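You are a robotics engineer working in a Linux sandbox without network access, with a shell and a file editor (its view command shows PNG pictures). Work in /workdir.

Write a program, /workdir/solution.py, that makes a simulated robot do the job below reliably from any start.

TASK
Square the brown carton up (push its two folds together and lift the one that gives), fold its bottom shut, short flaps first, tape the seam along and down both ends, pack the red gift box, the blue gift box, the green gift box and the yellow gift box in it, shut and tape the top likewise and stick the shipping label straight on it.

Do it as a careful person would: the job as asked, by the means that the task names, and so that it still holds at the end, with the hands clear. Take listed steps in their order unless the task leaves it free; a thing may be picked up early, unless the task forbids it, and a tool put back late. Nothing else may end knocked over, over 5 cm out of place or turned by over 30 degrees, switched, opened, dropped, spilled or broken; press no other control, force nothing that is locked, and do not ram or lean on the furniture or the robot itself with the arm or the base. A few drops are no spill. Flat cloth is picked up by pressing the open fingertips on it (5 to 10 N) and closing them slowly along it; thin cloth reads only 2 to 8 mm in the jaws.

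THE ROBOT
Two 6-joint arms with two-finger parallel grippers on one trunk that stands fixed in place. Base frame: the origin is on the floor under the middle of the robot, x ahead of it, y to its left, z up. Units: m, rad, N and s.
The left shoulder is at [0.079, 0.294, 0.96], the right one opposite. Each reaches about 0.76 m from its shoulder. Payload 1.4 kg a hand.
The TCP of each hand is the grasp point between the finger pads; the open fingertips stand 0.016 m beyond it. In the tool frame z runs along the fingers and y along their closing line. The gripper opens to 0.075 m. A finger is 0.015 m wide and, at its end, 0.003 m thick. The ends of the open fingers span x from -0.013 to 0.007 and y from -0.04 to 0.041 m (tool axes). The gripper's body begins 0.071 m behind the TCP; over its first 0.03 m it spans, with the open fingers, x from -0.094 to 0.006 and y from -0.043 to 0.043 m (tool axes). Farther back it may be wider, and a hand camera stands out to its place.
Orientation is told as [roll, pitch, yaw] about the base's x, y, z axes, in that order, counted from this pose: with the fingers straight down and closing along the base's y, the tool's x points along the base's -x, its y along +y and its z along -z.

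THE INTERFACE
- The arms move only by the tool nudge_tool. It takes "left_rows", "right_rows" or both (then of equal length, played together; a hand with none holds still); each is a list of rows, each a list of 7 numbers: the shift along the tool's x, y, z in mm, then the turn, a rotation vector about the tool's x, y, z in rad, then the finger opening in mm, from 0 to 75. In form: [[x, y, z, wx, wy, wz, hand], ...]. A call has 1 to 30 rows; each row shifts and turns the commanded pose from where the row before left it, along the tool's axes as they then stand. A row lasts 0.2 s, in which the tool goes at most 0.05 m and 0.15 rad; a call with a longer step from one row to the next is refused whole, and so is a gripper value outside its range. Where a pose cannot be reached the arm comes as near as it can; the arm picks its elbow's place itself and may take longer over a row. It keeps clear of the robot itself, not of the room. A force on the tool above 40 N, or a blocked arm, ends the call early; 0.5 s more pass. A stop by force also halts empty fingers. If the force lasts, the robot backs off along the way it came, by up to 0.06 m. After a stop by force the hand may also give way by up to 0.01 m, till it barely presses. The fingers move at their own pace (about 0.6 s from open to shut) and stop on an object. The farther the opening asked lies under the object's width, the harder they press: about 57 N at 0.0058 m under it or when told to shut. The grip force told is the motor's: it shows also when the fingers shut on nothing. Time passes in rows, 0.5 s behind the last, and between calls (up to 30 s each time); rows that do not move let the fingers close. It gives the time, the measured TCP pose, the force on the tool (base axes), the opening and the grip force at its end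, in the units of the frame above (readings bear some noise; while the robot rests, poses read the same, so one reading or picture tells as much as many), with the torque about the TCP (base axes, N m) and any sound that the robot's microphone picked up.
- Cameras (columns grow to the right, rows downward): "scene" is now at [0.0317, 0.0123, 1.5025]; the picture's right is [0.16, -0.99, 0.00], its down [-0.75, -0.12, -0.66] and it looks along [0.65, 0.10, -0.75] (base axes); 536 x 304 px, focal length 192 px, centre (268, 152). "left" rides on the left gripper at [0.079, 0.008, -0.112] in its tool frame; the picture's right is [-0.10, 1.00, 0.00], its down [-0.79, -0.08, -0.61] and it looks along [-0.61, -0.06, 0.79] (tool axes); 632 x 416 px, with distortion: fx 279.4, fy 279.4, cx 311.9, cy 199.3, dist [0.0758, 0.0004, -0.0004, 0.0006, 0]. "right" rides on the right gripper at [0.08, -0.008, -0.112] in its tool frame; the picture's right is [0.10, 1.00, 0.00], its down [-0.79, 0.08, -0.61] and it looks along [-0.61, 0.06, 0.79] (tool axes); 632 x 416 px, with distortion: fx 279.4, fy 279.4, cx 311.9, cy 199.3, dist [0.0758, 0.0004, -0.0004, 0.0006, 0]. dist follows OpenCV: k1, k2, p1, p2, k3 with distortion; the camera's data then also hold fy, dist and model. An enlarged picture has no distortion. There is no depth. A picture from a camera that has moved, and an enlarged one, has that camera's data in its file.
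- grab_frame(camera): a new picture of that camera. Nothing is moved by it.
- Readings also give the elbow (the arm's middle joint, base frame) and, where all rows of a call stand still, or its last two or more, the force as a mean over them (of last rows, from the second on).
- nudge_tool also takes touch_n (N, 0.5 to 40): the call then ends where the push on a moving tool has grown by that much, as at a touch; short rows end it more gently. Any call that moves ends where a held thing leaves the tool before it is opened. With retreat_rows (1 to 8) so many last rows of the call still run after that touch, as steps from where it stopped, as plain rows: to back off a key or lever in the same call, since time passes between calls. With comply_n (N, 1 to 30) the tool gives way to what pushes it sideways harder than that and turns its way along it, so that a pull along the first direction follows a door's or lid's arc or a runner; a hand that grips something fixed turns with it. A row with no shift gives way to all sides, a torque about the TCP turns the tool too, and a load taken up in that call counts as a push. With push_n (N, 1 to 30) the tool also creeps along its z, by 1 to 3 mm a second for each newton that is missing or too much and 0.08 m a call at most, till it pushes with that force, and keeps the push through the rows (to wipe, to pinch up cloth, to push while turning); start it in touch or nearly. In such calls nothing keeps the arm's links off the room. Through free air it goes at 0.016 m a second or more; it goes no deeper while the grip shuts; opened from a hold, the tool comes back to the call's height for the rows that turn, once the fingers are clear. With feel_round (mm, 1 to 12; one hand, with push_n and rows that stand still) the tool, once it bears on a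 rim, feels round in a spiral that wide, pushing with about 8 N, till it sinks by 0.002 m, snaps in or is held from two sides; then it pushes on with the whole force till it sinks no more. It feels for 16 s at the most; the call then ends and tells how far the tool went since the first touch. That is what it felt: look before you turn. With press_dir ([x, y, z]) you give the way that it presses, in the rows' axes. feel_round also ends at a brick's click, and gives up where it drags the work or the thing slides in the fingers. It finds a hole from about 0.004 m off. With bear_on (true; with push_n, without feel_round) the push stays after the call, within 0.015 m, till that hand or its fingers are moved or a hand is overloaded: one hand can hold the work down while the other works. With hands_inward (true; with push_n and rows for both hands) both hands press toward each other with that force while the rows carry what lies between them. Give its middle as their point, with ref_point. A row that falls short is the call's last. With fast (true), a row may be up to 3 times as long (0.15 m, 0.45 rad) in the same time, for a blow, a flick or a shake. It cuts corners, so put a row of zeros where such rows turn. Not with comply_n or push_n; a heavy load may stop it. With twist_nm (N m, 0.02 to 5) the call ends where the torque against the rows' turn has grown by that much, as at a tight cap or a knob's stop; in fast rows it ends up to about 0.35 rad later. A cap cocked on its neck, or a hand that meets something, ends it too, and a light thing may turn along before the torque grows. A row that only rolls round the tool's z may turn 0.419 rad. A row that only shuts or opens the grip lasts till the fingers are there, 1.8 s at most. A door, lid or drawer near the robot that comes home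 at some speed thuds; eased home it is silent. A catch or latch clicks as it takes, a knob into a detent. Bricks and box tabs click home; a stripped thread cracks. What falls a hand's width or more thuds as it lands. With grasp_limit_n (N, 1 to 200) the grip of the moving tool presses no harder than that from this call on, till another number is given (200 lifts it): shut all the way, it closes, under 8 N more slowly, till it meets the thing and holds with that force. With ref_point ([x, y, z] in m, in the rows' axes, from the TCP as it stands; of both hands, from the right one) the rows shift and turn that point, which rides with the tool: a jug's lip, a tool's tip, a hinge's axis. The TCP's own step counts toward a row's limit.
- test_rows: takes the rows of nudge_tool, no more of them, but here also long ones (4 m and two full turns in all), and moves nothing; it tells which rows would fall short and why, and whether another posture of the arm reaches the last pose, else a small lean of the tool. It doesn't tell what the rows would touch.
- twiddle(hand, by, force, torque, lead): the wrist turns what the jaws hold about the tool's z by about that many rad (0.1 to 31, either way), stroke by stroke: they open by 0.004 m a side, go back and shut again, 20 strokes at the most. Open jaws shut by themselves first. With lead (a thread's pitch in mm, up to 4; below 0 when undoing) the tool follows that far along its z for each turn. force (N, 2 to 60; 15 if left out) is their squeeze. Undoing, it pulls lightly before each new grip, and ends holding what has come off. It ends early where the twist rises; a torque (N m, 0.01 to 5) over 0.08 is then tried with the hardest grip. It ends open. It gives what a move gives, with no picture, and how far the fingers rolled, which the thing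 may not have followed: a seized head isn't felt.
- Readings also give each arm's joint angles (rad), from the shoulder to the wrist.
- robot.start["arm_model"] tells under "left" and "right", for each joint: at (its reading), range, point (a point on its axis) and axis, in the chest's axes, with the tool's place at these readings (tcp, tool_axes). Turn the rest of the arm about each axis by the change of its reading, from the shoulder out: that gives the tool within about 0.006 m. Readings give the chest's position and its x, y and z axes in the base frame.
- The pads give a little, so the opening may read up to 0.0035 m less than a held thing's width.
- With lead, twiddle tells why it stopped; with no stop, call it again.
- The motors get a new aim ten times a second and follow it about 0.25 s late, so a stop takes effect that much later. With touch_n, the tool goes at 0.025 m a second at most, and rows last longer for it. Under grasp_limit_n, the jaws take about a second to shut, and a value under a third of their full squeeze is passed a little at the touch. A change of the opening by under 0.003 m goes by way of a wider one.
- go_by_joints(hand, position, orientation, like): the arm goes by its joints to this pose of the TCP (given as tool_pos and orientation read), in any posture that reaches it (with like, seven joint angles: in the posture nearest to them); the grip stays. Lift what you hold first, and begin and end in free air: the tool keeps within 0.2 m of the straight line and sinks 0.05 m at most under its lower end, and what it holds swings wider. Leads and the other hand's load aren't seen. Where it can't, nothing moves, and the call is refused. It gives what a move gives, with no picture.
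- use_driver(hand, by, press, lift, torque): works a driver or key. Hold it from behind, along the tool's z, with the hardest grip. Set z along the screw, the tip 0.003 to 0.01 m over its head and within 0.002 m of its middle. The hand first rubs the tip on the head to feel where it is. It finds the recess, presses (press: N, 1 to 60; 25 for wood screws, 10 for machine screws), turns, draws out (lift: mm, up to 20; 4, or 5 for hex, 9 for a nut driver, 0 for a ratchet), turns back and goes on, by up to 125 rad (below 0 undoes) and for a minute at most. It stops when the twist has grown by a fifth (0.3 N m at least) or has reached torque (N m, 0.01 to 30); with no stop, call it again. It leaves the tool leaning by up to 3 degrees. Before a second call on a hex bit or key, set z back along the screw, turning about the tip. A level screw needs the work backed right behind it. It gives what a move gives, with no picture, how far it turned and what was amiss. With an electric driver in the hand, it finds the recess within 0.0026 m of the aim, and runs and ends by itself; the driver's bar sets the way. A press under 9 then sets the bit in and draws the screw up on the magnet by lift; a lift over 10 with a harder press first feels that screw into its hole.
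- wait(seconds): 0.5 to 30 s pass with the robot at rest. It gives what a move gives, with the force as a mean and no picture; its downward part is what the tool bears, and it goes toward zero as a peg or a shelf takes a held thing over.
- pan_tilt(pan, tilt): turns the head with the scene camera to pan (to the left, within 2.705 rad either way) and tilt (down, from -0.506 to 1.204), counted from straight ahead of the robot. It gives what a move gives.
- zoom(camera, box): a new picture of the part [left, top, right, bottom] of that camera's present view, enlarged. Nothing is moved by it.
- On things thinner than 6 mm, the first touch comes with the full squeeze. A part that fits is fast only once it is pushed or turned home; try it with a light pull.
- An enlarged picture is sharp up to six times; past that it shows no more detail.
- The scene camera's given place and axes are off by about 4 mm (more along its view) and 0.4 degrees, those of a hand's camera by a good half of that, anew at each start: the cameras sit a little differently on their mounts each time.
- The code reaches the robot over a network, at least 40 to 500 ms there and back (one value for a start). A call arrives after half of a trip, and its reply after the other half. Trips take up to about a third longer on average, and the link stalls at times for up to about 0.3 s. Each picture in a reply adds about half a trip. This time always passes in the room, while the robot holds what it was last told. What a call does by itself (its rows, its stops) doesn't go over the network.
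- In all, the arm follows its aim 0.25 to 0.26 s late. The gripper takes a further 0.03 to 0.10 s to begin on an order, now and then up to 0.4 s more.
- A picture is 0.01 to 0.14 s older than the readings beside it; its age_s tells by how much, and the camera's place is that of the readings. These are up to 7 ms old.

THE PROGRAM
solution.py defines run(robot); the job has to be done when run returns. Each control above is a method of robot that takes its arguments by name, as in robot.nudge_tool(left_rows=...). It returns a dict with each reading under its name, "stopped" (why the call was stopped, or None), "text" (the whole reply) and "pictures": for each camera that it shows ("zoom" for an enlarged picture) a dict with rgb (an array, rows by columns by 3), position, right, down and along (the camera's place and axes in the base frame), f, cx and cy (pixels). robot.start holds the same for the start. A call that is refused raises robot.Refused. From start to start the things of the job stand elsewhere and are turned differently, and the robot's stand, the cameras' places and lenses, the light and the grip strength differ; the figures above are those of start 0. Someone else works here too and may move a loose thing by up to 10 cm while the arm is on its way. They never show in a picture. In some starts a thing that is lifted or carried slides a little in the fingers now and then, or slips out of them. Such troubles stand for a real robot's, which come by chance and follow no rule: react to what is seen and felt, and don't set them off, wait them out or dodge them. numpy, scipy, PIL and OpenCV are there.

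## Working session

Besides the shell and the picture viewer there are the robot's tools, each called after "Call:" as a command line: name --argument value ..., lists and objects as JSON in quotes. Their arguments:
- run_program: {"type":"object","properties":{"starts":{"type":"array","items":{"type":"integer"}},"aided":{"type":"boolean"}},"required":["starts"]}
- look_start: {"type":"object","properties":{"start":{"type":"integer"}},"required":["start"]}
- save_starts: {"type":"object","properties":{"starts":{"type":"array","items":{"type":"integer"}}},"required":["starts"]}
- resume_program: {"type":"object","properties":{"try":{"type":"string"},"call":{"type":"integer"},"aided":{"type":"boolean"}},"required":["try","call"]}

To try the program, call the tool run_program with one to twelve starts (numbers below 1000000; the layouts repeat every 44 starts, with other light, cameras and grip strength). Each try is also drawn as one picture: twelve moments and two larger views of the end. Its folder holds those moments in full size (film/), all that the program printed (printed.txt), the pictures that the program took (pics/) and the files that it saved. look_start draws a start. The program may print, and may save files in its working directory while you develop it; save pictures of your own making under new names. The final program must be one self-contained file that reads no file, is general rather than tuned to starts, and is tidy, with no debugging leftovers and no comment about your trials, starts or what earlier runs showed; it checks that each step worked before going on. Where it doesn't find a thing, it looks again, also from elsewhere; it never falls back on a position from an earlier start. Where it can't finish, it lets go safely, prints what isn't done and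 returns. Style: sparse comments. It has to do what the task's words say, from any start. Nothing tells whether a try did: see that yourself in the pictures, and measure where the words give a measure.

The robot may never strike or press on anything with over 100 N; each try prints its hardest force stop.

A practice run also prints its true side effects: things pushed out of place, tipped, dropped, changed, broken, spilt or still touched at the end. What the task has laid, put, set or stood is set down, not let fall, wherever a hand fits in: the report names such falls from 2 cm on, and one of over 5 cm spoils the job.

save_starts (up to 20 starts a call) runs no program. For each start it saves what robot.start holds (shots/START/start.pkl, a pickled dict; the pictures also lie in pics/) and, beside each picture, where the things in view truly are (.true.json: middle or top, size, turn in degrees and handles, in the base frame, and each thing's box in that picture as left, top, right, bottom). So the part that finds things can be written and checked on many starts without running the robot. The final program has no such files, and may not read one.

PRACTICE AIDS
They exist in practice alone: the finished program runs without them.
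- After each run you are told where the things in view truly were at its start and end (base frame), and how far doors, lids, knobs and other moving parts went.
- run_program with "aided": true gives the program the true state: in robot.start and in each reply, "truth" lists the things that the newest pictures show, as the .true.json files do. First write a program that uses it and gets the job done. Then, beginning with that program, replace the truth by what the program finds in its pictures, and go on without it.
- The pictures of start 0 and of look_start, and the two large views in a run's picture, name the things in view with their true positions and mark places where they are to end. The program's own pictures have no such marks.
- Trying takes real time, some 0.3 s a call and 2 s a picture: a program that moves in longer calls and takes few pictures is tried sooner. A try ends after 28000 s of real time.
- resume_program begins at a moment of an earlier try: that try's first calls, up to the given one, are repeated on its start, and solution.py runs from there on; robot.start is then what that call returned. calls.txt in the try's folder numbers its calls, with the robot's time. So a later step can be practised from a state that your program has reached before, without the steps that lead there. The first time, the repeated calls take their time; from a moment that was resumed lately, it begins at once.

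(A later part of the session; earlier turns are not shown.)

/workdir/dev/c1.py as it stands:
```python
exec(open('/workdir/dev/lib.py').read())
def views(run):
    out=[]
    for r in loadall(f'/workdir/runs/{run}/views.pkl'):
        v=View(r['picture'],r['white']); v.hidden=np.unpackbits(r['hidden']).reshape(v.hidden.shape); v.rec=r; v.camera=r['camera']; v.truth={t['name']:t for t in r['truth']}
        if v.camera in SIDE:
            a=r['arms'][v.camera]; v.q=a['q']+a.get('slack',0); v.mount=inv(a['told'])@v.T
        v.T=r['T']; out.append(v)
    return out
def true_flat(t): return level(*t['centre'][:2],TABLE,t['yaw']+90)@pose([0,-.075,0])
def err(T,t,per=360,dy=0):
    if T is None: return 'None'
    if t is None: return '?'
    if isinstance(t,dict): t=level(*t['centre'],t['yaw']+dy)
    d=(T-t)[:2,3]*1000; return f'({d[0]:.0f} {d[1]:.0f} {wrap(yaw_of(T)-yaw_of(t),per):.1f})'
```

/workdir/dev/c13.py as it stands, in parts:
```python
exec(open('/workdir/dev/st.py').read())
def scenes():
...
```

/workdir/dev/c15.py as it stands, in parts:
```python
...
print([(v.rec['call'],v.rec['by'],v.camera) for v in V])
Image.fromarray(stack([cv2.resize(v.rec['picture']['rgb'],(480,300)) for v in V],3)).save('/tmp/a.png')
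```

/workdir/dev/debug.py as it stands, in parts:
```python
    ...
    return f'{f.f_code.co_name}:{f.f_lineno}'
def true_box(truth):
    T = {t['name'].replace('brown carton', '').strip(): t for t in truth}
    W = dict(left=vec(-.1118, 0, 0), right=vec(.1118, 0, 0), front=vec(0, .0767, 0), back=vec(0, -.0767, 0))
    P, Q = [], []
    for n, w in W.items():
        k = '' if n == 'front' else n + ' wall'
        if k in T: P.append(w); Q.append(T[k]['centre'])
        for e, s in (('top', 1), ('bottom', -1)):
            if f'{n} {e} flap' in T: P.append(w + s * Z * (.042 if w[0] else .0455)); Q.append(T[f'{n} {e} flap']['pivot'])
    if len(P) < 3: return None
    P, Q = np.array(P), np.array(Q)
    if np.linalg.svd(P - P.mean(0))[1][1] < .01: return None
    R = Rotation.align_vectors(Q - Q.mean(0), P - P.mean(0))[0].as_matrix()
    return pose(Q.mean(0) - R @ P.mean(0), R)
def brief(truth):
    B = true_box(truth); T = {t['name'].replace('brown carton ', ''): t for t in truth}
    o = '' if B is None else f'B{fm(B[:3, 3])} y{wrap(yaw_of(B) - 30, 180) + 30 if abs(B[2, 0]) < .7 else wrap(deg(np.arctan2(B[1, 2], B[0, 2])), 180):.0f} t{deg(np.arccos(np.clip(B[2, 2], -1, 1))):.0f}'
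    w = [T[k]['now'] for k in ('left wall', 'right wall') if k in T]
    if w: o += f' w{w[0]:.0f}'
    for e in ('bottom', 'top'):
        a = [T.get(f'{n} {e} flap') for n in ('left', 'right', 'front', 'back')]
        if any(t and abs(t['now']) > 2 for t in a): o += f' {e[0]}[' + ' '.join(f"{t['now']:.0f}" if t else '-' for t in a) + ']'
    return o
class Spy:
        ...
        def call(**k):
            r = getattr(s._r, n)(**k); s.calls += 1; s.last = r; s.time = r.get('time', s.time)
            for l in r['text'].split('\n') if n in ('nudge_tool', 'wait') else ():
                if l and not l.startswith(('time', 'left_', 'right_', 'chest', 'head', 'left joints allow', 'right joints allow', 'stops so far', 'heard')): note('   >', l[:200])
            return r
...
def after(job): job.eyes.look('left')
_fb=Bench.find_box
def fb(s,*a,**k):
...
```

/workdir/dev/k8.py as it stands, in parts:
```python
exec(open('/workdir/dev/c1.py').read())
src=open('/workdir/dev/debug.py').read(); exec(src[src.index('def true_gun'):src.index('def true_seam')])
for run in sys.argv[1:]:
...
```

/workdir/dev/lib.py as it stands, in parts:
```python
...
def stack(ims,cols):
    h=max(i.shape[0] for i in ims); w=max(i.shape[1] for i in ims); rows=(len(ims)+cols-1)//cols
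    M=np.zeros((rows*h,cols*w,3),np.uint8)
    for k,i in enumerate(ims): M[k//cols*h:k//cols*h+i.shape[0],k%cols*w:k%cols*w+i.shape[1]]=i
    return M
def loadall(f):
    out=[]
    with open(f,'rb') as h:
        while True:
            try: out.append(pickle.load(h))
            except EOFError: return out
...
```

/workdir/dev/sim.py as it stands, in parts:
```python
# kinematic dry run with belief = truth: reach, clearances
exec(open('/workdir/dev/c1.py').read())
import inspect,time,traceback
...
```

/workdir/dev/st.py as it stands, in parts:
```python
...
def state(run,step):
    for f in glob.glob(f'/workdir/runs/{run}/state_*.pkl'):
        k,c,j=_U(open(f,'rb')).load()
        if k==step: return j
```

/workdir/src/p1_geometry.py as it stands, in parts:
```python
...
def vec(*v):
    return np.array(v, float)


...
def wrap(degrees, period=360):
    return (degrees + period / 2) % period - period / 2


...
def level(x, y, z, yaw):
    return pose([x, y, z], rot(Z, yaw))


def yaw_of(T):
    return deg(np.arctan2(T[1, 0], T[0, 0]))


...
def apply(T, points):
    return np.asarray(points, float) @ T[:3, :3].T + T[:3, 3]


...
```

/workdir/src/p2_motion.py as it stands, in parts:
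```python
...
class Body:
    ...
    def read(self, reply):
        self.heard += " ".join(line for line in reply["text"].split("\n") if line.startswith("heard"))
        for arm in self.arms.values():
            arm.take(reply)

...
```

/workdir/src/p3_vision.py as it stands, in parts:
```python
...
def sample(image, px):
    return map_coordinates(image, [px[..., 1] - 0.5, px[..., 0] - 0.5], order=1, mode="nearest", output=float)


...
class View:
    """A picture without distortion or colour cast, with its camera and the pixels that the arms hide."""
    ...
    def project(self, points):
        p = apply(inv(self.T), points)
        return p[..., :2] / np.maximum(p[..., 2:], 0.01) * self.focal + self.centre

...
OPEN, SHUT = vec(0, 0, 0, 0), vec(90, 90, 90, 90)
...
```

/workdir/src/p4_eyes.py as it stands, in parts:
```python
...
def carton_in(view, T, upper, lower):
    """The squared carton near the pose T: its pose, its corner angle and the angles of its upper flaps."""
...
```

```bash
cd /workdir && ls runs/051_start4/film; python3 -c "
from PIL import Image
import glob
print([Image.open(f).size for f in sorted(glob.glob('runs/051_start4/film/*'))][-3:], Image.open('runs/051_start4/film.png').size)"; for s in 0 2 3 4 5 7 8 11 13 16 17 18; do for k in "== 7" "== 18"; do echo -n "$s $k: "; sed -n "/$k /,/FAILED\|tape_top:/p" runs/051_start$s/notes.txt | grep -E "run_roller|fly_roller" | head -8 | sed -E 's/.* p([0-9]+) .*T\((-?[0-9]+) -?[0-9]+ (-?[0-9]+)\).*(\]|t[0-9]+|w[0-9]+)/\2,\3/; s/ ?rip,?/r/g; s/ ?snap,?/S/g' | tr '\n' ' '; echo; done; done | cut -c1-150
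```

```text
00_0s.png
01_56s.png
02_89s.png
03_128s.png
04_211s.png
05_292s.png
06_461s.png
07_600s.png
08_740s.png
09_921s.png
10_1078s.png
11_1294s.png
[(640, 400), (640, 400), (640, 400)] (1280, 1000)
0 == 7: -134,-42 -124,-44r -124,-38r -126,-37 -124,-18r -125,-13 -116,7r -121,21 
0 == 18: -135,-49 -126,-49r -124,-21Sr 
2 == 7: -132,-42 -126,-39r -124,-45 -126,-33 -125,-20r -124,-13r -85,13 -106,19r 
2 == 18: -129,-43 -126,-38r -126,-38 -125,-38 -126,-6r -125,-22r -115,7rr -105,23 
3 == 7: -132,-45 -125,-51 -125,-44r -126,-34r -123,-19r -125,-6 -123,-10 -119,24 
3 == 18: -130,-56 -127,-52r -125,-48 -124,-41Sr 
4 == 7: -138,-52 -125,-59 -126,-49 -126,-38 -126,-29r -123,-15r -124,-12 -125,18 
4 == 18: -146,-34 -125,-54r -124,-51 -126,-43Sr 
5 == 7: -131,-48 
5 == 18: -136,-42 -125,-47r -126,-22Srr 
7 == 7: -135,-51 -126,-48 -124,-31r -125,-30 -125,-22 -126,-14r -125,-4 -121,27 
7 == 18: -130,-42 -126,-43r -126,-43 -124,-29r -124,-15r -124,-15 -124,-6 -120,30 
8 == 7: -125,-59 -126,-53 -125,-31r -126,-29 -125,-29 -123,-24 -126,-13r -128,26 
8 == 18: -126,-48 -124,-48r -126,-33Sr 
11 == 7: -135,-54 -125,-55 -125,-51 -124,-36r -125,-31 -125,-23 -126,-9r -128,24 
11 == 18: -131,-56 -125,-60r -125,-59 -125,-44rSr 
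13 == 7: -126,-44 -125,-46r -124,-40 -125,-29r -124,-5r -126,-12 -124,2 -121,20 
13 == 18: 
16 == 7: -143,-49 -125,-51 -125,-52 -125,-33r -124,-26r -124,-12r -123,-17r -132,29 
16 == 18: -136,-43 -124,-52r -125,-40Sr 
17 == 7: -136,-34 -125,-45r -125,-37r -124,-31 -123,-11r -125,-12 -94,17r -121,28 
17 == 18: -128,-46 -123,-49rSr 
18 == 7: -131,-62 -126,-60 -124,-49r -125,-45 -125,-7r -125,-31r -124,-10r -130,22 
18 == 18: -138,-43 -124,-60r -124,-52r -124,-42Sr 
```

View /workdir/runs/051_start4/film.png

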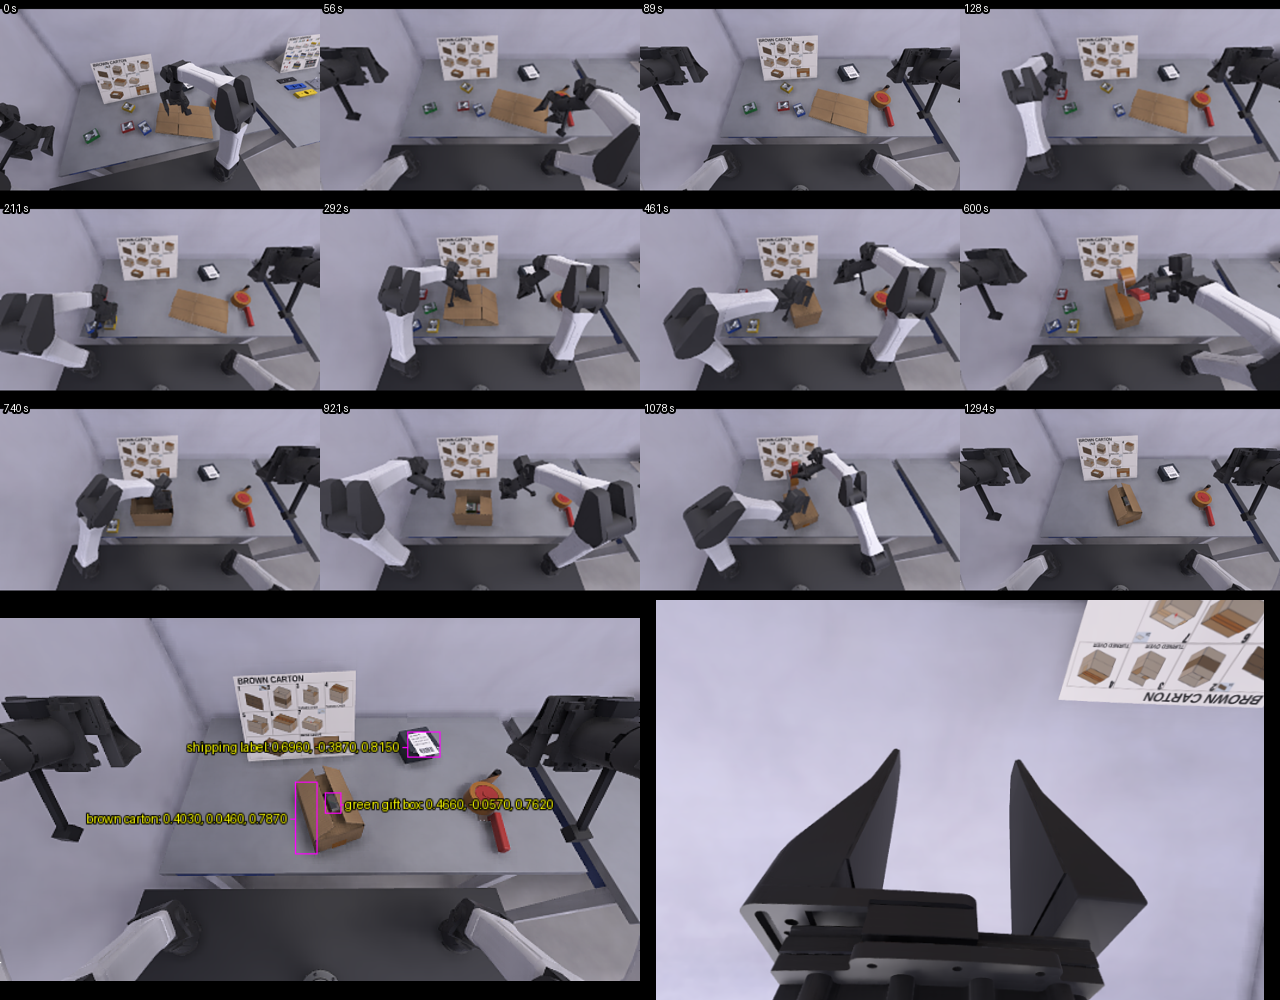

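```bash
cd /workdir && cat > dev/c17.py <<'EOF'
exec(open('/workdir/dev/c1.py').read())
from PIL import Image
src=open('/workdir/dev/debug.py').read(); exec(src[src.index('def true_box'):src.index('def brief')])
ims=[]
for a in sys.argv[2:]:
    run,step=f'{sys.argv[1]}_start'+a.split(':')[0],a.split(':')[1]
    c=int([l for l in open(f'runs/{run}/notes.txt') if l.startswith(f'== {step} ')][0].split('@')[1].split()[0])
    r=[r for r in loadall(f'runs/{run}/views.pkl') if r['call']<=c and r['by'].startswith('find_box')][-1]
    v=View(r['picture'],r['white']); v.T=r['T']; B=true_box(r['truth']); B=level(*B[:3,3],wrap(yaw_of(B)-30,180)+30)
    f=carton_in(v,B,SHUT if step in ('end','20') else vec(80,0,80,0),SHUT); B=f[0] if f else B
    y,z=np.meshgrid(np.arange(.09,-.09,-.0005),np.arange(.06,-.06,-.0005))
    px=v.project(apply(B,np.stack([0*y-.1135,y,z],-1))); im=np.clip(np.stack([sample(v.rgb[...,k],px) for k in range(3)],-1)*1.5,0,255).astype(np.uint8)
    for k in range(10): cv2.line(im,(0,int(215-20*k)),(25,int(215-20*k)),(255,255,0),1)
    cv2.putText(im,a,(30,20),0,.6,(255,255,255),2); ims.append(im)
Image.fromarray(stack(ims,4)).save('/tmp/a.png')
EOF
python3 dev/c17.py 051 2:17 0:17 4:17 7:17 3:17 11:17 2:end 7:end
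```

```text
Traceback (most recent call last):
  File "/workdir/dev/c17.py", line 9, in <module>
    v=View(r['picture'],r['white']); v.T=r['T']; B=true_box(r['truth']); B=level(*B[:3,3],wrap(yaw_of(B)-30,180)+30)
                                                                                  ~^^^^^^
TypeError: 'NoneType' object is not subscriptable
```

View /tmp/a.png

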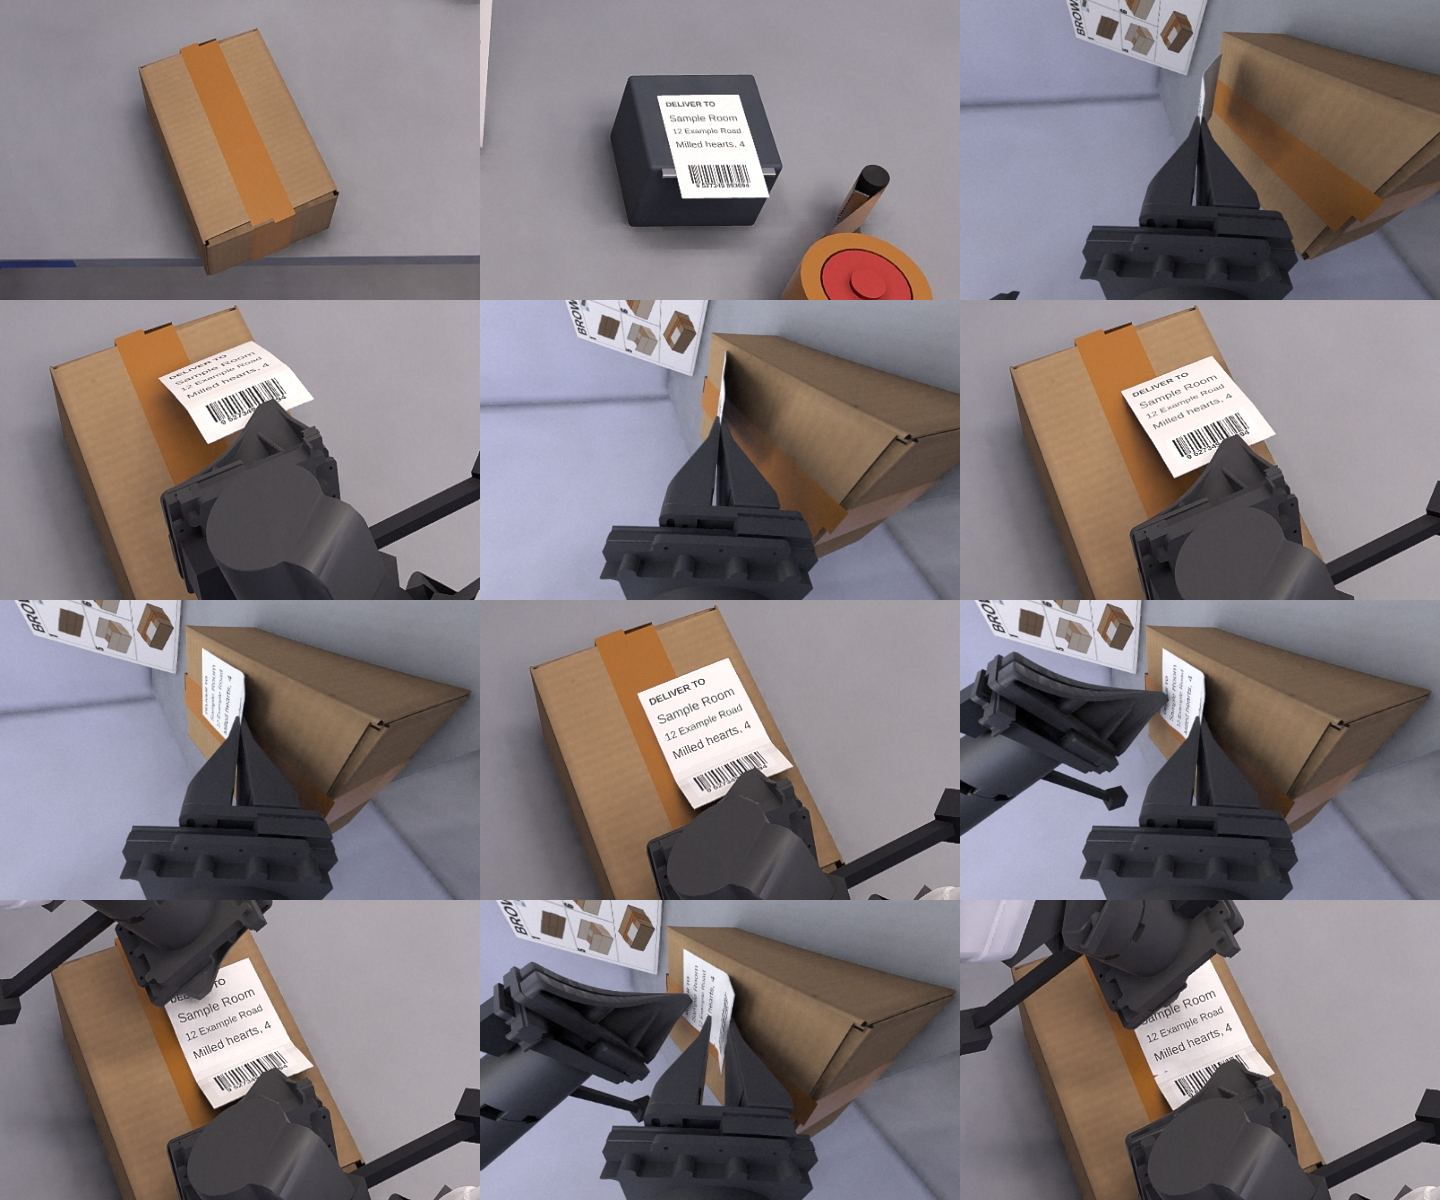

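```bash
cd /workdir && cat dev/st.py | head -12; python3 - <<'EOF'
s=open('dev/c17.py').read()
s=s.replace("dev/c1.py","dev/st.py").replace("B=true_box(r['truth']); B=level(*B[:3,3],wrap(yaw_of(B)-30,180)+30)","B=state(run,22 if step=='end' else int(step)).box")
s='\n'.join(l for l in s.split('\n') if 'carton_in' not in l)
open('dev/c17.py','w').write(s)
EOF
rm /tmp/a.png; python3 dev/c17.py 051 2:17 0:17 4:17 7:17 3:17 11:17 2:end 7:end
```

```text
exec(open('/workdir/dev/c1.py').read())
import glob
class _U(pickle.Unpickler):
    def persistent_load(s,n): return globals().get(n)
def state(run,step):
    for f in glob.glob(f'/workdir/runs/{run}/state_*.pkl'):
        k,c,j=_U(open(f,'rb')).load()
        if k==step: return j
```

View /tmp/a.png

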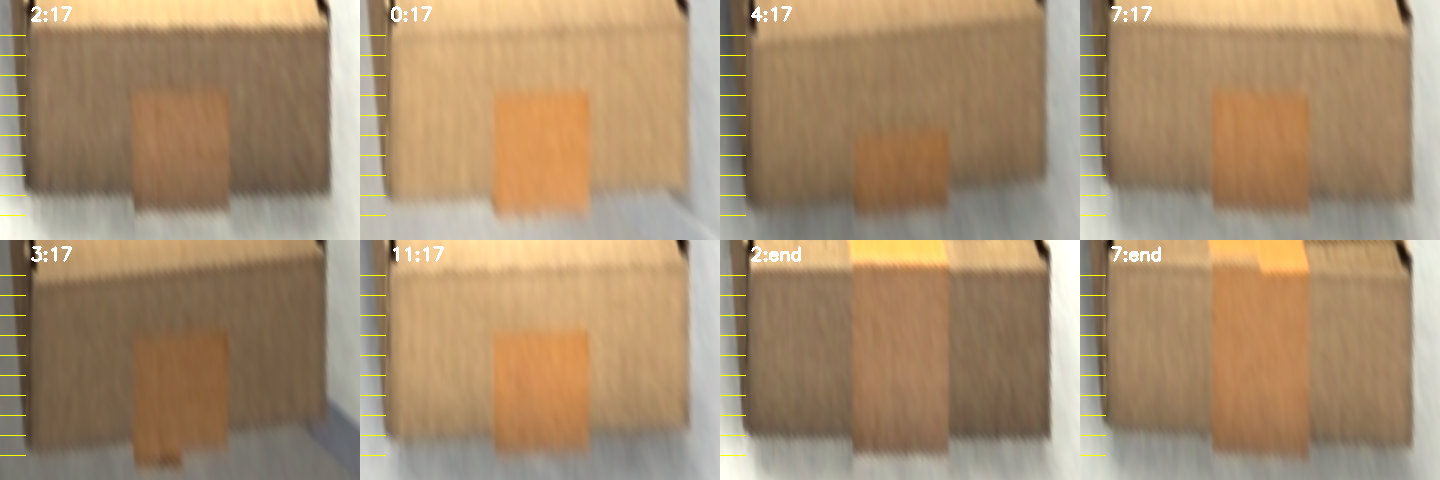

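```bash
cd /workdir && cat > dev/c18.py <<'EOF'
# c18.py cols w run:call[:camera] ... : montage of saved views (first view at or after the call)
exec(open('/workdir/dev/lib.py').read())
from PIL import Image
ims=[]; C={}; w=int(sys.argv[2])
for a in sys.argv[3:]:
    run,s,c,*k=a.split(':'); run=f'{run}_start{s}'
    if run not in C: C={run:loadall(f'runs/{run}/views.pkl')}
    r=next(r for r in C[run] if r['call']>=int(c) and (not k or r['camera']==k[0] or r['by'].startswith(k[0])))
    im=cv2.resize(r['picture']['rgb'],(w,int(w*.6)),interpolation=cv2.INTER_AREA); cv2.putText(im,f"s{s} #{r['call']} {r['by']}",(3,14),0,.45,(255,255,0),1); ims.append(im)
Image.fromarray(stack(ims,int(sys.argv[1]))).save('/tmp/a.png')
EOF
rm /tmp/a.png; grep -E "^==|FAILED" -A1 runs/047_start11/notes.txt | grep -E "== [89]"; grep -A0 -B1 FAILED runs/051_start17/notes.txt | cut -c1-60;  python3 dev/c18.py 3 460 047:11:262:find_box 051:4:480:right 051:4:495:sg 051:17:650:noted 051:17:653 051:2:555:find_box
```

```text
== 8 over @247 510s
== 9 across @268 564s
 #292 fly_roller:1528 (125 3 32) p42 d(0 0) T(132 -4 33) B(3
FAILED tape the bottom Trouble('the tape is not cut') tape_s
--
 #561 run_roller:1514 (-123 -2 -50) p77 d(0 0) T(-123 -11 -4
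FAILED tape the top Trouble('the tape has parted early') tap
--
 #594 run_roller:1514 (-125 -1 -49) p74 d(0 0) T(-123 -8 -47
FAILED tape the top Trouble('the tape has parted early') tap
--
   hold (-38 -18 -18) 21
FAILED tape the top Trouble('the tape has parted early') tapTraceback (most recent call last):
  File "/workdir/dev/c18.py", line 8, in <module>
    r=next(r for r in C[run] if r['call']>=int(c) and (not k or r['camera']==k[0] or r['by'].startswith(k[0])))
StopIteration
```

```bash
cd /workdir; ls; wc -l src/*.py; ls dev; ls tries 2>/dev/null | tail -20
```

```text
dev
m.png
m2.png
pics
runs
shots
solution.py
src
src_bak_047
start0
  211 src/p1_geometry.py
  223 src/p2_motion.py
  202 src/p3_vision.py
  208 src/p4_eyes.py
  109 src/p5_job.py
  179 src/p6_gifts.py
  261 src/p7_fold.py
  200 src/p8_tape.py
   84 src/p8z_label.py
   66 src/p9_job.py
 1743 total
a1.py
a2.py
a3.py
a4.py
base0.py
c1.py
c10.py
c11.py
c12.py
c13.py
c14.py
c15.py
c16.py
c17.py
c18.py
c2.py
c3.py
c4.py
c5.py
c6.py
c7.py
c8.py
c9.py
core.py
debug.py
e1.py
e10.py
e11.py
e12.py
e13.py
e14.py
e15.py
e16.py
e2.py
e3.py
e4.py
e5.py
e6.py
e7.py
e8.py
e9.py
ec.py
fake.py
g1.py
k1.py
k2.py
k3.py
k4.py
k5.py
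k6.py
k7.py
k8.py
k9.py
kin.py
last.sh
lib.py
mk.sh
mont.py
n.sh
s.sh
sim.py
sim.sh
sim2.py
st.py
sub.py
tools.py
x1.py
x2.py
x3.py
x4.py
x5.py
x6.py
x7.py
x8.py
x9.py
```

```bash
cd /workdir; cat src/p1_geometry.py src/p2_motion.py
```

```text
"""Erects a carton, tapes its bottom, packs four gift boxes, tapes its top and labels it."""
import itertools

import cv2
import numpy as np
from scipy.ndimage import map_coordinates, median_filter
from scipy.optimize import least_squares
from scipy.spatial.transform import Rotation

TABLE, TABLE_WIDTH = 0.74, 1.3
X, Y, Z = np.eye(3)
DOWN = np.diag([-1.0, 1.0, -1.0])
SIDE = {"left": 1.0, "right": -1.0}
rad, deg, norm = np.radians, np.degrees, np.linalg.norm


class Trouble(Exception):
    pass


# ---------------------------------------------------------------- geometry

def vec(*v):
    return np.array(v, float)


def unit(v):
    return np.asarray(v, float) / norm(v)


def sin(degrees):
    return np.sin(rad(degrees))


def cos(degrees):
    return np.cos(rad(degrees))


def wrap(degrees, period=360):
    return (degrees + period / 2) % period - period / 2


def turn(vector):
    return cv2.Rodrigues(np.array(vector, float))[0]


def turn_of(R):
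    return Rotation.from_matrix(R).as_rotvec()


def rot(axis, degrees):
    return turn(unit(axis) * rad(degrees))


def axes(z, x):
    z = unit(z)
    x = unit(x - z * (z @ x))
    return np.column_stack([x, np.cross(z, x), z])


def pose(p=(0, 0, 0), R=np.eye(3)):
    T = np.eye(4)
    T[:3, :3], T[:3, 3] = R, p
    return T


def small(x):
    return pose(x[:3], turn(x[3:6]))


def level(x, y, z, yaw):
    return pose([x, y, z], rot(Z, yaw))


def yaw_of(T):
    return deg(np.arctan2(T[1, 0], T[0, 0]))


def inv(T):
    return pose(-T[:3, :3].T @ T[:3, 3], T[:3, :3].T)


def apply(T, points):
    return np.asarray(points, float) @ T[:3, :3].T + T[:3, 3]


def shifted(T, d):
    return pose(T[:3, 3] + d, T[:3, :3])


def raised(T, height):
    return shifted(T, max(0.0, height - T[2, 3]) * Z)


def slid(T, x):
    """T moved on the table by x[0], x[1] and turned about its own origin by x[2] degrees."""
    return pose(T[:3, 3] + [x[0], x[1], 0], rot(Z, x[2]) @ T[:3, :3])


def apart(A, B):
    return norm(A[:3, 3] - B[:3, 3]), deg(norm(turn_of(A[:3, :3].T @ B[:3, :3])))


def blend(A, B, s):
    return pose(A[:3, 3] + s * (B[:3, 3] - A[:3, 3]), A[:3, :3] @ turn(turn_of(A[:3, :3].T @ B[:3, :3]) * s))


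def block(low, high):
    return np.array(list(itertools.product(*zip(low, high))), float)


def grid(xs, ys, z=0.0, count=15):
    return np.array([[x, y, z] for x in np.linspace(*xs, count) for y in np.linspace(*ys, count)])


def drum(x, y, radius, low, high):
    return np.array([[x + radius * cos(a), y + radius * sin(a), z] for a in range(0, 360, 15) for z in (low, high)])


def both(f):
    return {side: f(side) for side in SIDE}


# ---------------------------------------------------------------- kinematics

LIMITS = np.array([[-2.583, 3.019], [-1.535, 2.059], [0.45, 3.054], [-1.535, 1.535], [0.035, 3.106], [-2.059, 2.059]])
SHOULDER = both(lambda side: vec(0.06, 0.3 * SIDE[side], 0.96))
FINGERTIP = vec(-0.003, 0, 0.016)


def tip(p, R):
    """The TCP pose that puts the fingertips at p."""
    return pose(p, R) @ pose(-FINGERTIP)


def resting(p, R, jaw=0):
    """The TCP pose with the fingertips over p and their lowest corner at its height."""
    return shifted(tip(p, R), abs(R[2, :2]) @ [0.01, 0.003 + jaw / 2000] * Z)


def joints_for(side, T):
    s = SIDE[side]
    wrist = apply(T, [-0.044, 0, -0.1663]) - SHOULDER[side]
    yaw = np.arctan2(wrist[1], wrist[0])
    M = turn(-yaw * Z) @ T[:3, :3] @ DOWN
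    pitch, roll, spin = np.arctan2(M[0, 2], M[2, 2]), -np.arcsin(np.clip(M[1, 2], -1, 1)), np.arctan2(M[1, 0], M[1, 1])
    r = np.hypot(wrist[0], wrist[1]) - 0.02 + 0.074 * np.sin(pitch)
    h = wrist[2] + 0.074 * np.cos(pitch)
    d, a, b = np.hypot(r, h), 0.264, 0.2522
    bend = np.arccos(np.clip((d * d - a * a - b * b) / (2 * a * b), -1, 1))
    shoulder = np.arctan2(r, h) - np.arctan2(b * np.sin(bend), a + b * np.cos(bend))
    elbow = bend + 0.2402
    return vec(-s * yaw, shoulder, elbow, pitch + np.pi - shoulder - elbow, np.pi / 2 + s * roll, s * spin)


def links(side, q):
    """Frames of the upper arm, the forearm, the wrist and the TCP."""
    s = SIDE[side]
    upper = pose(SHOULDER[side], turn(-s * q[0] * Z)) @ pose([0.02, 0, 0], turn(q[1] * Y))
    fore = upper @ pose([0, 0, 0.264], turn((q[2] - np.pi / 2) * Y))
    wrist = fore @ pose([0.245, 0, 0.06], turn((q[3] - np.pi / 2) * Y))
    hand = wrist @ pose([0, 0, -0.074], turn(s * (q[4] - np.pi / 2) * X) @ turn(s * q[5] * Z) @ DOWN)
    return upper, fore, wrist, hand @ pose([0.044, 0, 0.1663])


def fk(side, q):
    return links(side, q)[-1]


def jacobian(side, q):
    T = fk(side, q)
    changes = [(fk(side, q + d) - T) / 1e-5 for d in np.eye(6) * 1e-5]
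    return np.array([np.r_[D[:3, 3], (D[:3, :3] @ T[:3, :3].T)[[2, 0, 1], [1, 2, 0]]] for D in changes]).T


def balls(T, *runs):
    """Rows of (x, y, z, radius) along straight runs, each given by its two ends and a count."""
    rows = np.concatenate([np.linspace(a, b, n) for a, b, n in runs]) / 1000
    return np.column_stack([apply(T, rows[:, :3]), rows[:, 3]])


def hand_balls(side, T, jaw):
    runs = [((-44, 0, -110, 34), (-44, 0, -200, 36), 4), ((-5, 0, -150, 9), (70, 8 * SIDE[side], -125, 9), 6),
            ((88, 8 * SIDE[side], -122, 16),) * 2 + (1,), ((-12, 0, -86, 20), (-76, 0, -86, 20), 3)]
    for s in (-1, 1):
        y = s * jaw / 2
        runs += [((2, y + 2 * s, 11, 5), (-6, y + 13 * s, -62, 14), 6), ((-9, y + 2 * s, 11, 5), (-62, y + 9 * s, -62, 12), 7),
                 ((-12, 27 * s, -86, 20), (-76, 27 * s, -86, 20), 3)]
    return balls(T, *runs)


def arm_balls(side, T, jaw):
    upper, fore, wrist, _ = links(side, joints_for(side, T))
    return np.concatenate([hand_balls(side, T, jaw), balls(wrist, ((0, 0, 0, 42), (44, 0, -74, 46), 3)),
                           balls(fore, ((10, 0, 50, 46), (245, 0, 60, 36), 8)), balls(upper, ((0, 0, 0, 48), (0, 0, 264, 48), 7))])


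def gap(a, b):
    return np.min(norm(a[:, None, :3] - b[:, :3], axis=-1) - a[:, 3:] - b[:, 3])


def room(spheres, blocks):
    """The least distance from spheres or points to blocks."""
    least = 1.0
    for corners in blocks:
        edges = corners[[4, 2, 1]] - corners[0]
        size = norm(edges, axis=1)
        d = abs((spheres[:, :3] - corners.mean(0)) @ (edges.T / size)) - size / 2
        least = min(least, np.min(norm(np.maximum(d, 0), axis=1) + np.minimum(d.max(1), 0) - spheres[:, 3:].sum(1)))
    return least


# ---------------------------------------------------------------- motion

STIFFNESS = vec(80, 80, 80, 10, 10, 10)
FRICTION = vec(6.5, 7, 7, 24, 19, 15) / 1000
PLAY = 0.002
TRUNK = [block((-0.2, -0.41, 0), (0.15, 0.41, 0.89)), block((-0.1, -0.06, 0), (0.07, 0.06, 0.96))]
RIGHT_SHOULDER = block((0, -0.36, 0.89), (0.12, -0.24, 1))


class Arm:
    """Turns wanted poses and pushes into commands for soft joints with friction, play and false zeros."""

    def __init__(self, side, reading):
        self.side = side
        self.base, self.offset = np.eye(4), np.zeros(6)
        self.q, self.slack = np.zeros(6), np.zeros(6)
        self.jaw = 75.0
        self.bear()
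        self.take(reading)
        self.relax()
        self.command = self.told

    def bear(self, weight=0.0, weight_at=FINGERTIP, push_at=FINGERTIP):
        self.weight, self.weight_at, self.push_at = weight, weight_at, push_at

    def take(self, reading):
        R = Rotation.from_euler("xyz", reading[self.side + "_orientation"]).as_matrix() @ DOWN
        self.told = pose(reading[self.side + "_tool_pos"], R)
        q = joints_for(self.side, self.told)
        self.q, self.slack = q, np.clip(self.slack + self.q - q, -PLAY, PLAY)
        self.force = np.array(reading[self.side + "_wrist_force"])
        self.angles = [float(a) for a in reading[self.side + "_joint angles"]]
        self.width = reading[self.side + "_width"] * 1000

    @property
    def at(self):
        return self.base @ fk(self.side, self.q + self.slack + self.offset)

    @property
    def end(self):
        return apply(self.at, self.push_at)

    @property
    def miss(self):
        return self.end - apply(self.goal, self.push_at)

    def joints(self, T):
        return joints_for(self.side, inv(self.base) @ T) - self.offset

    def margin(self, *poses):
        q = np.array([self.joints(T) for T in poses])
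        camera_off_trunk = room(np.array([apply(T, [0.09, 0, -0.122]) for T in poses]), TRUNK) - 0.033
        return min(np.min(q - LIMITS[:, 0]), np.min(LIMITS[:, 1] - q), 6 * camera_off_trunk)

    def eased(self, T, spare=0.1):
        """The pose itself, or the least pitched one with the same fingertip place that the arm can take."""
        across = turn(-SIDE[self.side] * self.joints(T)[0] * Z) @ Y
        for angle in sorted(range(-70, 41, 2), key=abs):
            other = tip(apply(T, FINGERTIP), rot(across, angle) @ T[:3, :3])
            if self.margin(other) > spare:
                return other
        return T

    def relax(self):
        self.lead, self.push = np.zeros(6), np.zeros(3)
        self.command, self.goal = self.aim(self.q, self.push), self.at

    def give(self, q, push):
        R = fk(self.side, q)[:3, :3]
        lift = self.weight * Z
        wrench = np.r_[push + lift, np.cross(R @ self.push_at, push) + np.cross(R @ self.weight_at, lift)]
        return jacobian(self.side, q).T @ wrench / STIFFNESS if wrench.any() else np.zeros(6)

    def aim(self, q, push):
        """The command for these joint angles. The friction of shoulder and elbow grows with what they bear."""
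        upper, *frames = links(self.side, q)
        reach = np.array([(T - upper)[:3, 3] for T in frames]) @ np.cross(upper[:3, 1], Z)
        give = self.give(q, push)
        borne = vec(0, reach @ [0.15, 0.19, 0.07] - give[1], 0.07 - give[2], 0, 0, 0)
        return fk(self.side, np.clip(q + give + self.lead * (FRICTION + 0.19 * abs(borne)), LIMITS[:, 0] + 0.01, LIMITS[:, 1] - 0.01))

    def row(self, T, push, relax=False):
        q = self.joints(T)
        step = q - self.joints(self.goal)
        self.lead = np.zeros(6) if relax else np.clip(self.lead + np.clip(step / 0.003, -0.7, 0.7), -1, 1)
        d = inv(self.command) @ self.aim(q, push)
        d = blend(np.eye(4), d, 1 / max(1.0, norm(d[:3, 3]) / 0.049, norm(turn_of(d[:3, :3])) / 0.148))
        self.command, self.goal, self.push = self.command @ d, T, push
        return [*(d[:3, 3] * 1000).tolist(), *turn_of(d[:3, :3]).tolist(), self.jaw]


def as_paths(left, right):
    return {s: [p] if isinstance(p, np.ndarray) else list(p) for s, p in zip(SIDE, (left, right)) if p is not None}


class Body:
    def __init__(self, robot):
        self.robot = robot
        self.arms = both(lambda s: Arm(s, robot.start))
        self.left, self.right = self.arms.values()
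        self.heard, self.wall = "", 0.48

    def read(self, reply):
        self.heard += " ".join(line for line in reply["text"].split("\n") if line.startswith("heard"))
        for arm in self.arms.values():
            arm.take(reply)

    def send(self, rows, **options):
        """Plays rows and tells whether they ran to their end."""
        count = len(next(iter(rows.values())))
        size = int(np.ceil(count / np.ceil(count / 30)))
        for k in range(0, count, size):
            try:
                reply = self.robot.nudge_tool(**{s + "_rows": r[k:k + size] for s, r in rows.items()}, **options)
            except self.robot.Refused as refusal:
                reply = {**self.robot.wait(seconds=0.5), "stopped": str(refusal)}
            self.read(reply)
            if reply["stopped"] or "out of reach" in reply["text"]:
                for s, arm in self.arms.items():
                    if s in rows:
                        arm.relax()
                    if s in rows or "is now the measured" in reply["text"]:
                        self.command_anew(arm)
                if reply["stopped"] and "left the tool" not in reply["text"]:
                    raise Trouble(f"a move was stopped ({reply['stopped']})")
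                return False
        return True

    def command_anew(self, arm):
        """Rows count from the last command, which a call that is cut short leaves unknown."""
        orientation = Rotation.from_matrix(arm.command[:3, :3] @ DOWN).as_euler("xyz")
        try:
            self.read(self.robot.go_by_joints(hand=arm.side, position=arm.command[:3, 3].tolist(), orientation=orientation.tolist(), like=arm.angles))
        except self.robot.Refused:
            arm.command = arm.told

    def move(self, left=None, right=None, speed=0.1, spin=30, jaw=None, push=None, rest=0, exact=False, resume=True, **options):
        """Runs one or both hands through their poses, each pushing (N, base axes) as given for them."""
        paths = as_paths(left, right)
        steps = {s: [self.arms[s].goal] for s in paths}
        pushes = {s: [self.arms[s].push] for s in paths}
        for k in range(max(map(len, paths.values()))):
            legs = {s: (steps[s][-1], p[min(k, len(p) - 1)]) for s, p in paths.items()}
            wanted = {s: np.atleast_2d((push or {}).get(s, np.zeros(3)))[:k + 1][-1] for s in paths}
            seconds = max(max(*np.divide(apart(*legs[s]), (speed, spin)), norm(wanted[s] - pushes[s][-1]) / 18) for s in paths)
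            n = max(1, int(np.ceil(seconds / 0.2 - 1e-6)))
            for s in paths:
                steps[s] += [blend(*legs[s], (i + 1) / n) for i in range(n)]
                pushes[s] += list(np.linspace(pushes[s][-1], wanted[s], n + 1)[1:])
        for s in paths:
            if self.arms[s].margin(*steps[s]) < min(0, self.arms[s].margin(steps[s][0])) - 0.05:
                raise Trouble(f"the {s} hand cannot reach its work")
        rows = {}
        for s in paths:
            arm = self.arms[s]
            if jaw is not None:
                arm.jaw = float(jaw[s] if isinstance(jaw, dict) else jaw)
            rows[s] = [arm.row(T, f) for T, f in zip(steps[s][1:], pushes[s][1:])]
            rows[s] += [arm.row(arm.goal, arm.push) for _ in range(rest + 2 * exact)]
            if exact:
                rows[s].append(arm.row(arm.goal, arm.push, relax=True))
        if not self.send(rows, **options) and resume:
            k = np.argmin(sum(np.array([apart(T, self.arms[s].goal) for T in steps[s]]) @ [1, 0.002] for s in paths))
            self.move(**{s: steps[s][k:] for s in paths}, speed=speed, spin=spin, push={s: pushes[s][k:] for s in paths},
                      rest=rest, exact=exact, resume=False, **options)

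    def rub(self, press, left=None, right=None, drag=0.6, tolerance=0.004, **options):
        """Moves hands that press down on something, making up at each pose for what friction has held them back."""
        paths = as_paths(left, right)
        count = len(next(iter(paths.values())))
        lead = {s: (self.arms[s].at - p[0])[2, 3] * Z for s, p in paths.items()}
        pull = {}
        for k in range(count + 2):
            goals = {s: p[min(k, count - 1)] for s, p in paths.items()}
            for s in paths if k < count else ():
                way = (goals[s] - self.arms[s].at)[:3, 3] * [1, 1, 0]
                pull[s] = drag * way / max(norm(way), 0.008)
            self.move(**{s: shifted(goals[s], lead[s]) for s in paths}, push={s: press * (pull[s] - Z) for s in paths}, **options)
            misses = {s: self.arms[s].end - apply(goals[s], self.arms[s].push_at) for s in paths}
            lead = {s: np.r_[np.clip(lead[s][:2] - 0.8 * misses[s][:2], -0.04, 0.04), max(misses[s][2], 0)] for s in paths}
            if k >= count - 1 and max(norm(miss[:2]) for miss in misses.values()) < tolerance:
                return

    def swing(self, left=None, right=None, speed=0.2, **options):
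        """Free travel: the TCP goes straight from pose to pose while the wrist joints turn evenly."""
        paths = as_paths(left, right)
        steps = {s: [self.arms[s].goal] for s in paths}
        for k in range(max(map(len, paths.values()))):
            legs = {s: (steps[s][-1], p[min(k, len(p) - 1)]) for s, p in paths.items()}
            ends = {s: [joints_for(s, T) for T in legs[s]] for s in paths}
            n = 1 + int(max(max(norm(ends[s][1] - ends[s][0]) / 0.13, apart(*legs[s])[0] / speed / 0.18) for s in paths))
            for s, t in itertools.product(paths, np.linspace(0, 1, n + 1)[1:]):
                by_joints = fk(s, ends[s][0] + t * (ends[s][1] - ends[s][0]))
                straight = pose(blend(*legs[s], t)[:3, 3], by_joints[:3, :3])
                spare = min(0.06, self.arms[s].margin(*legs[s]))
                steps[s].append(legs[s][1] if t == 1 else self.arms[s].eased(self.off_wall(s, straight), spare))
        return self.move(**{s: p[1:] for s, p in steps.items()}, speed=speed, spin=41, **options)

    def off_wall(self, side, T):
        return shifted(T, min(0, self.wall - 0.012 - max(hand_balls(side, T, 75) @ [0, 1, 0, 1])) * Y)

    def hop(self, height, left=None, right=None, **options):
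        """Free travel by way of a height."""
        ways = {s: [self.arms[s].eased(raised(T, height)) for T in (self.arms[s].goal, p[0])] + p for s, p in as_paths(left, right).items()}
        return self.swing(**ways, **options)

    def settle(self, *sides, tolerance=0.002):
        for _ in range(2):
            rows = {}
            for s in sides:
                arm = self.arms[s]
                if norm(arm.miss) > tolerance:
                    arm.lead = np.clip((arm.joints(arm.goal) - arm.q) / 0.003, -1, 1)
                    rows[s] = [arm.row(arm.goal, arm.push, relax=k == 3) for k in range(4)]
            if rows:
                self.send(rows)

    def grip(self, side, jaw, **options):
        self.arms[side].jaw = float(jaw)
        self.send({side: [[0.0] * 6 + [float(jaw)]] * 3}, **options)
        return self.arms[side].width
```

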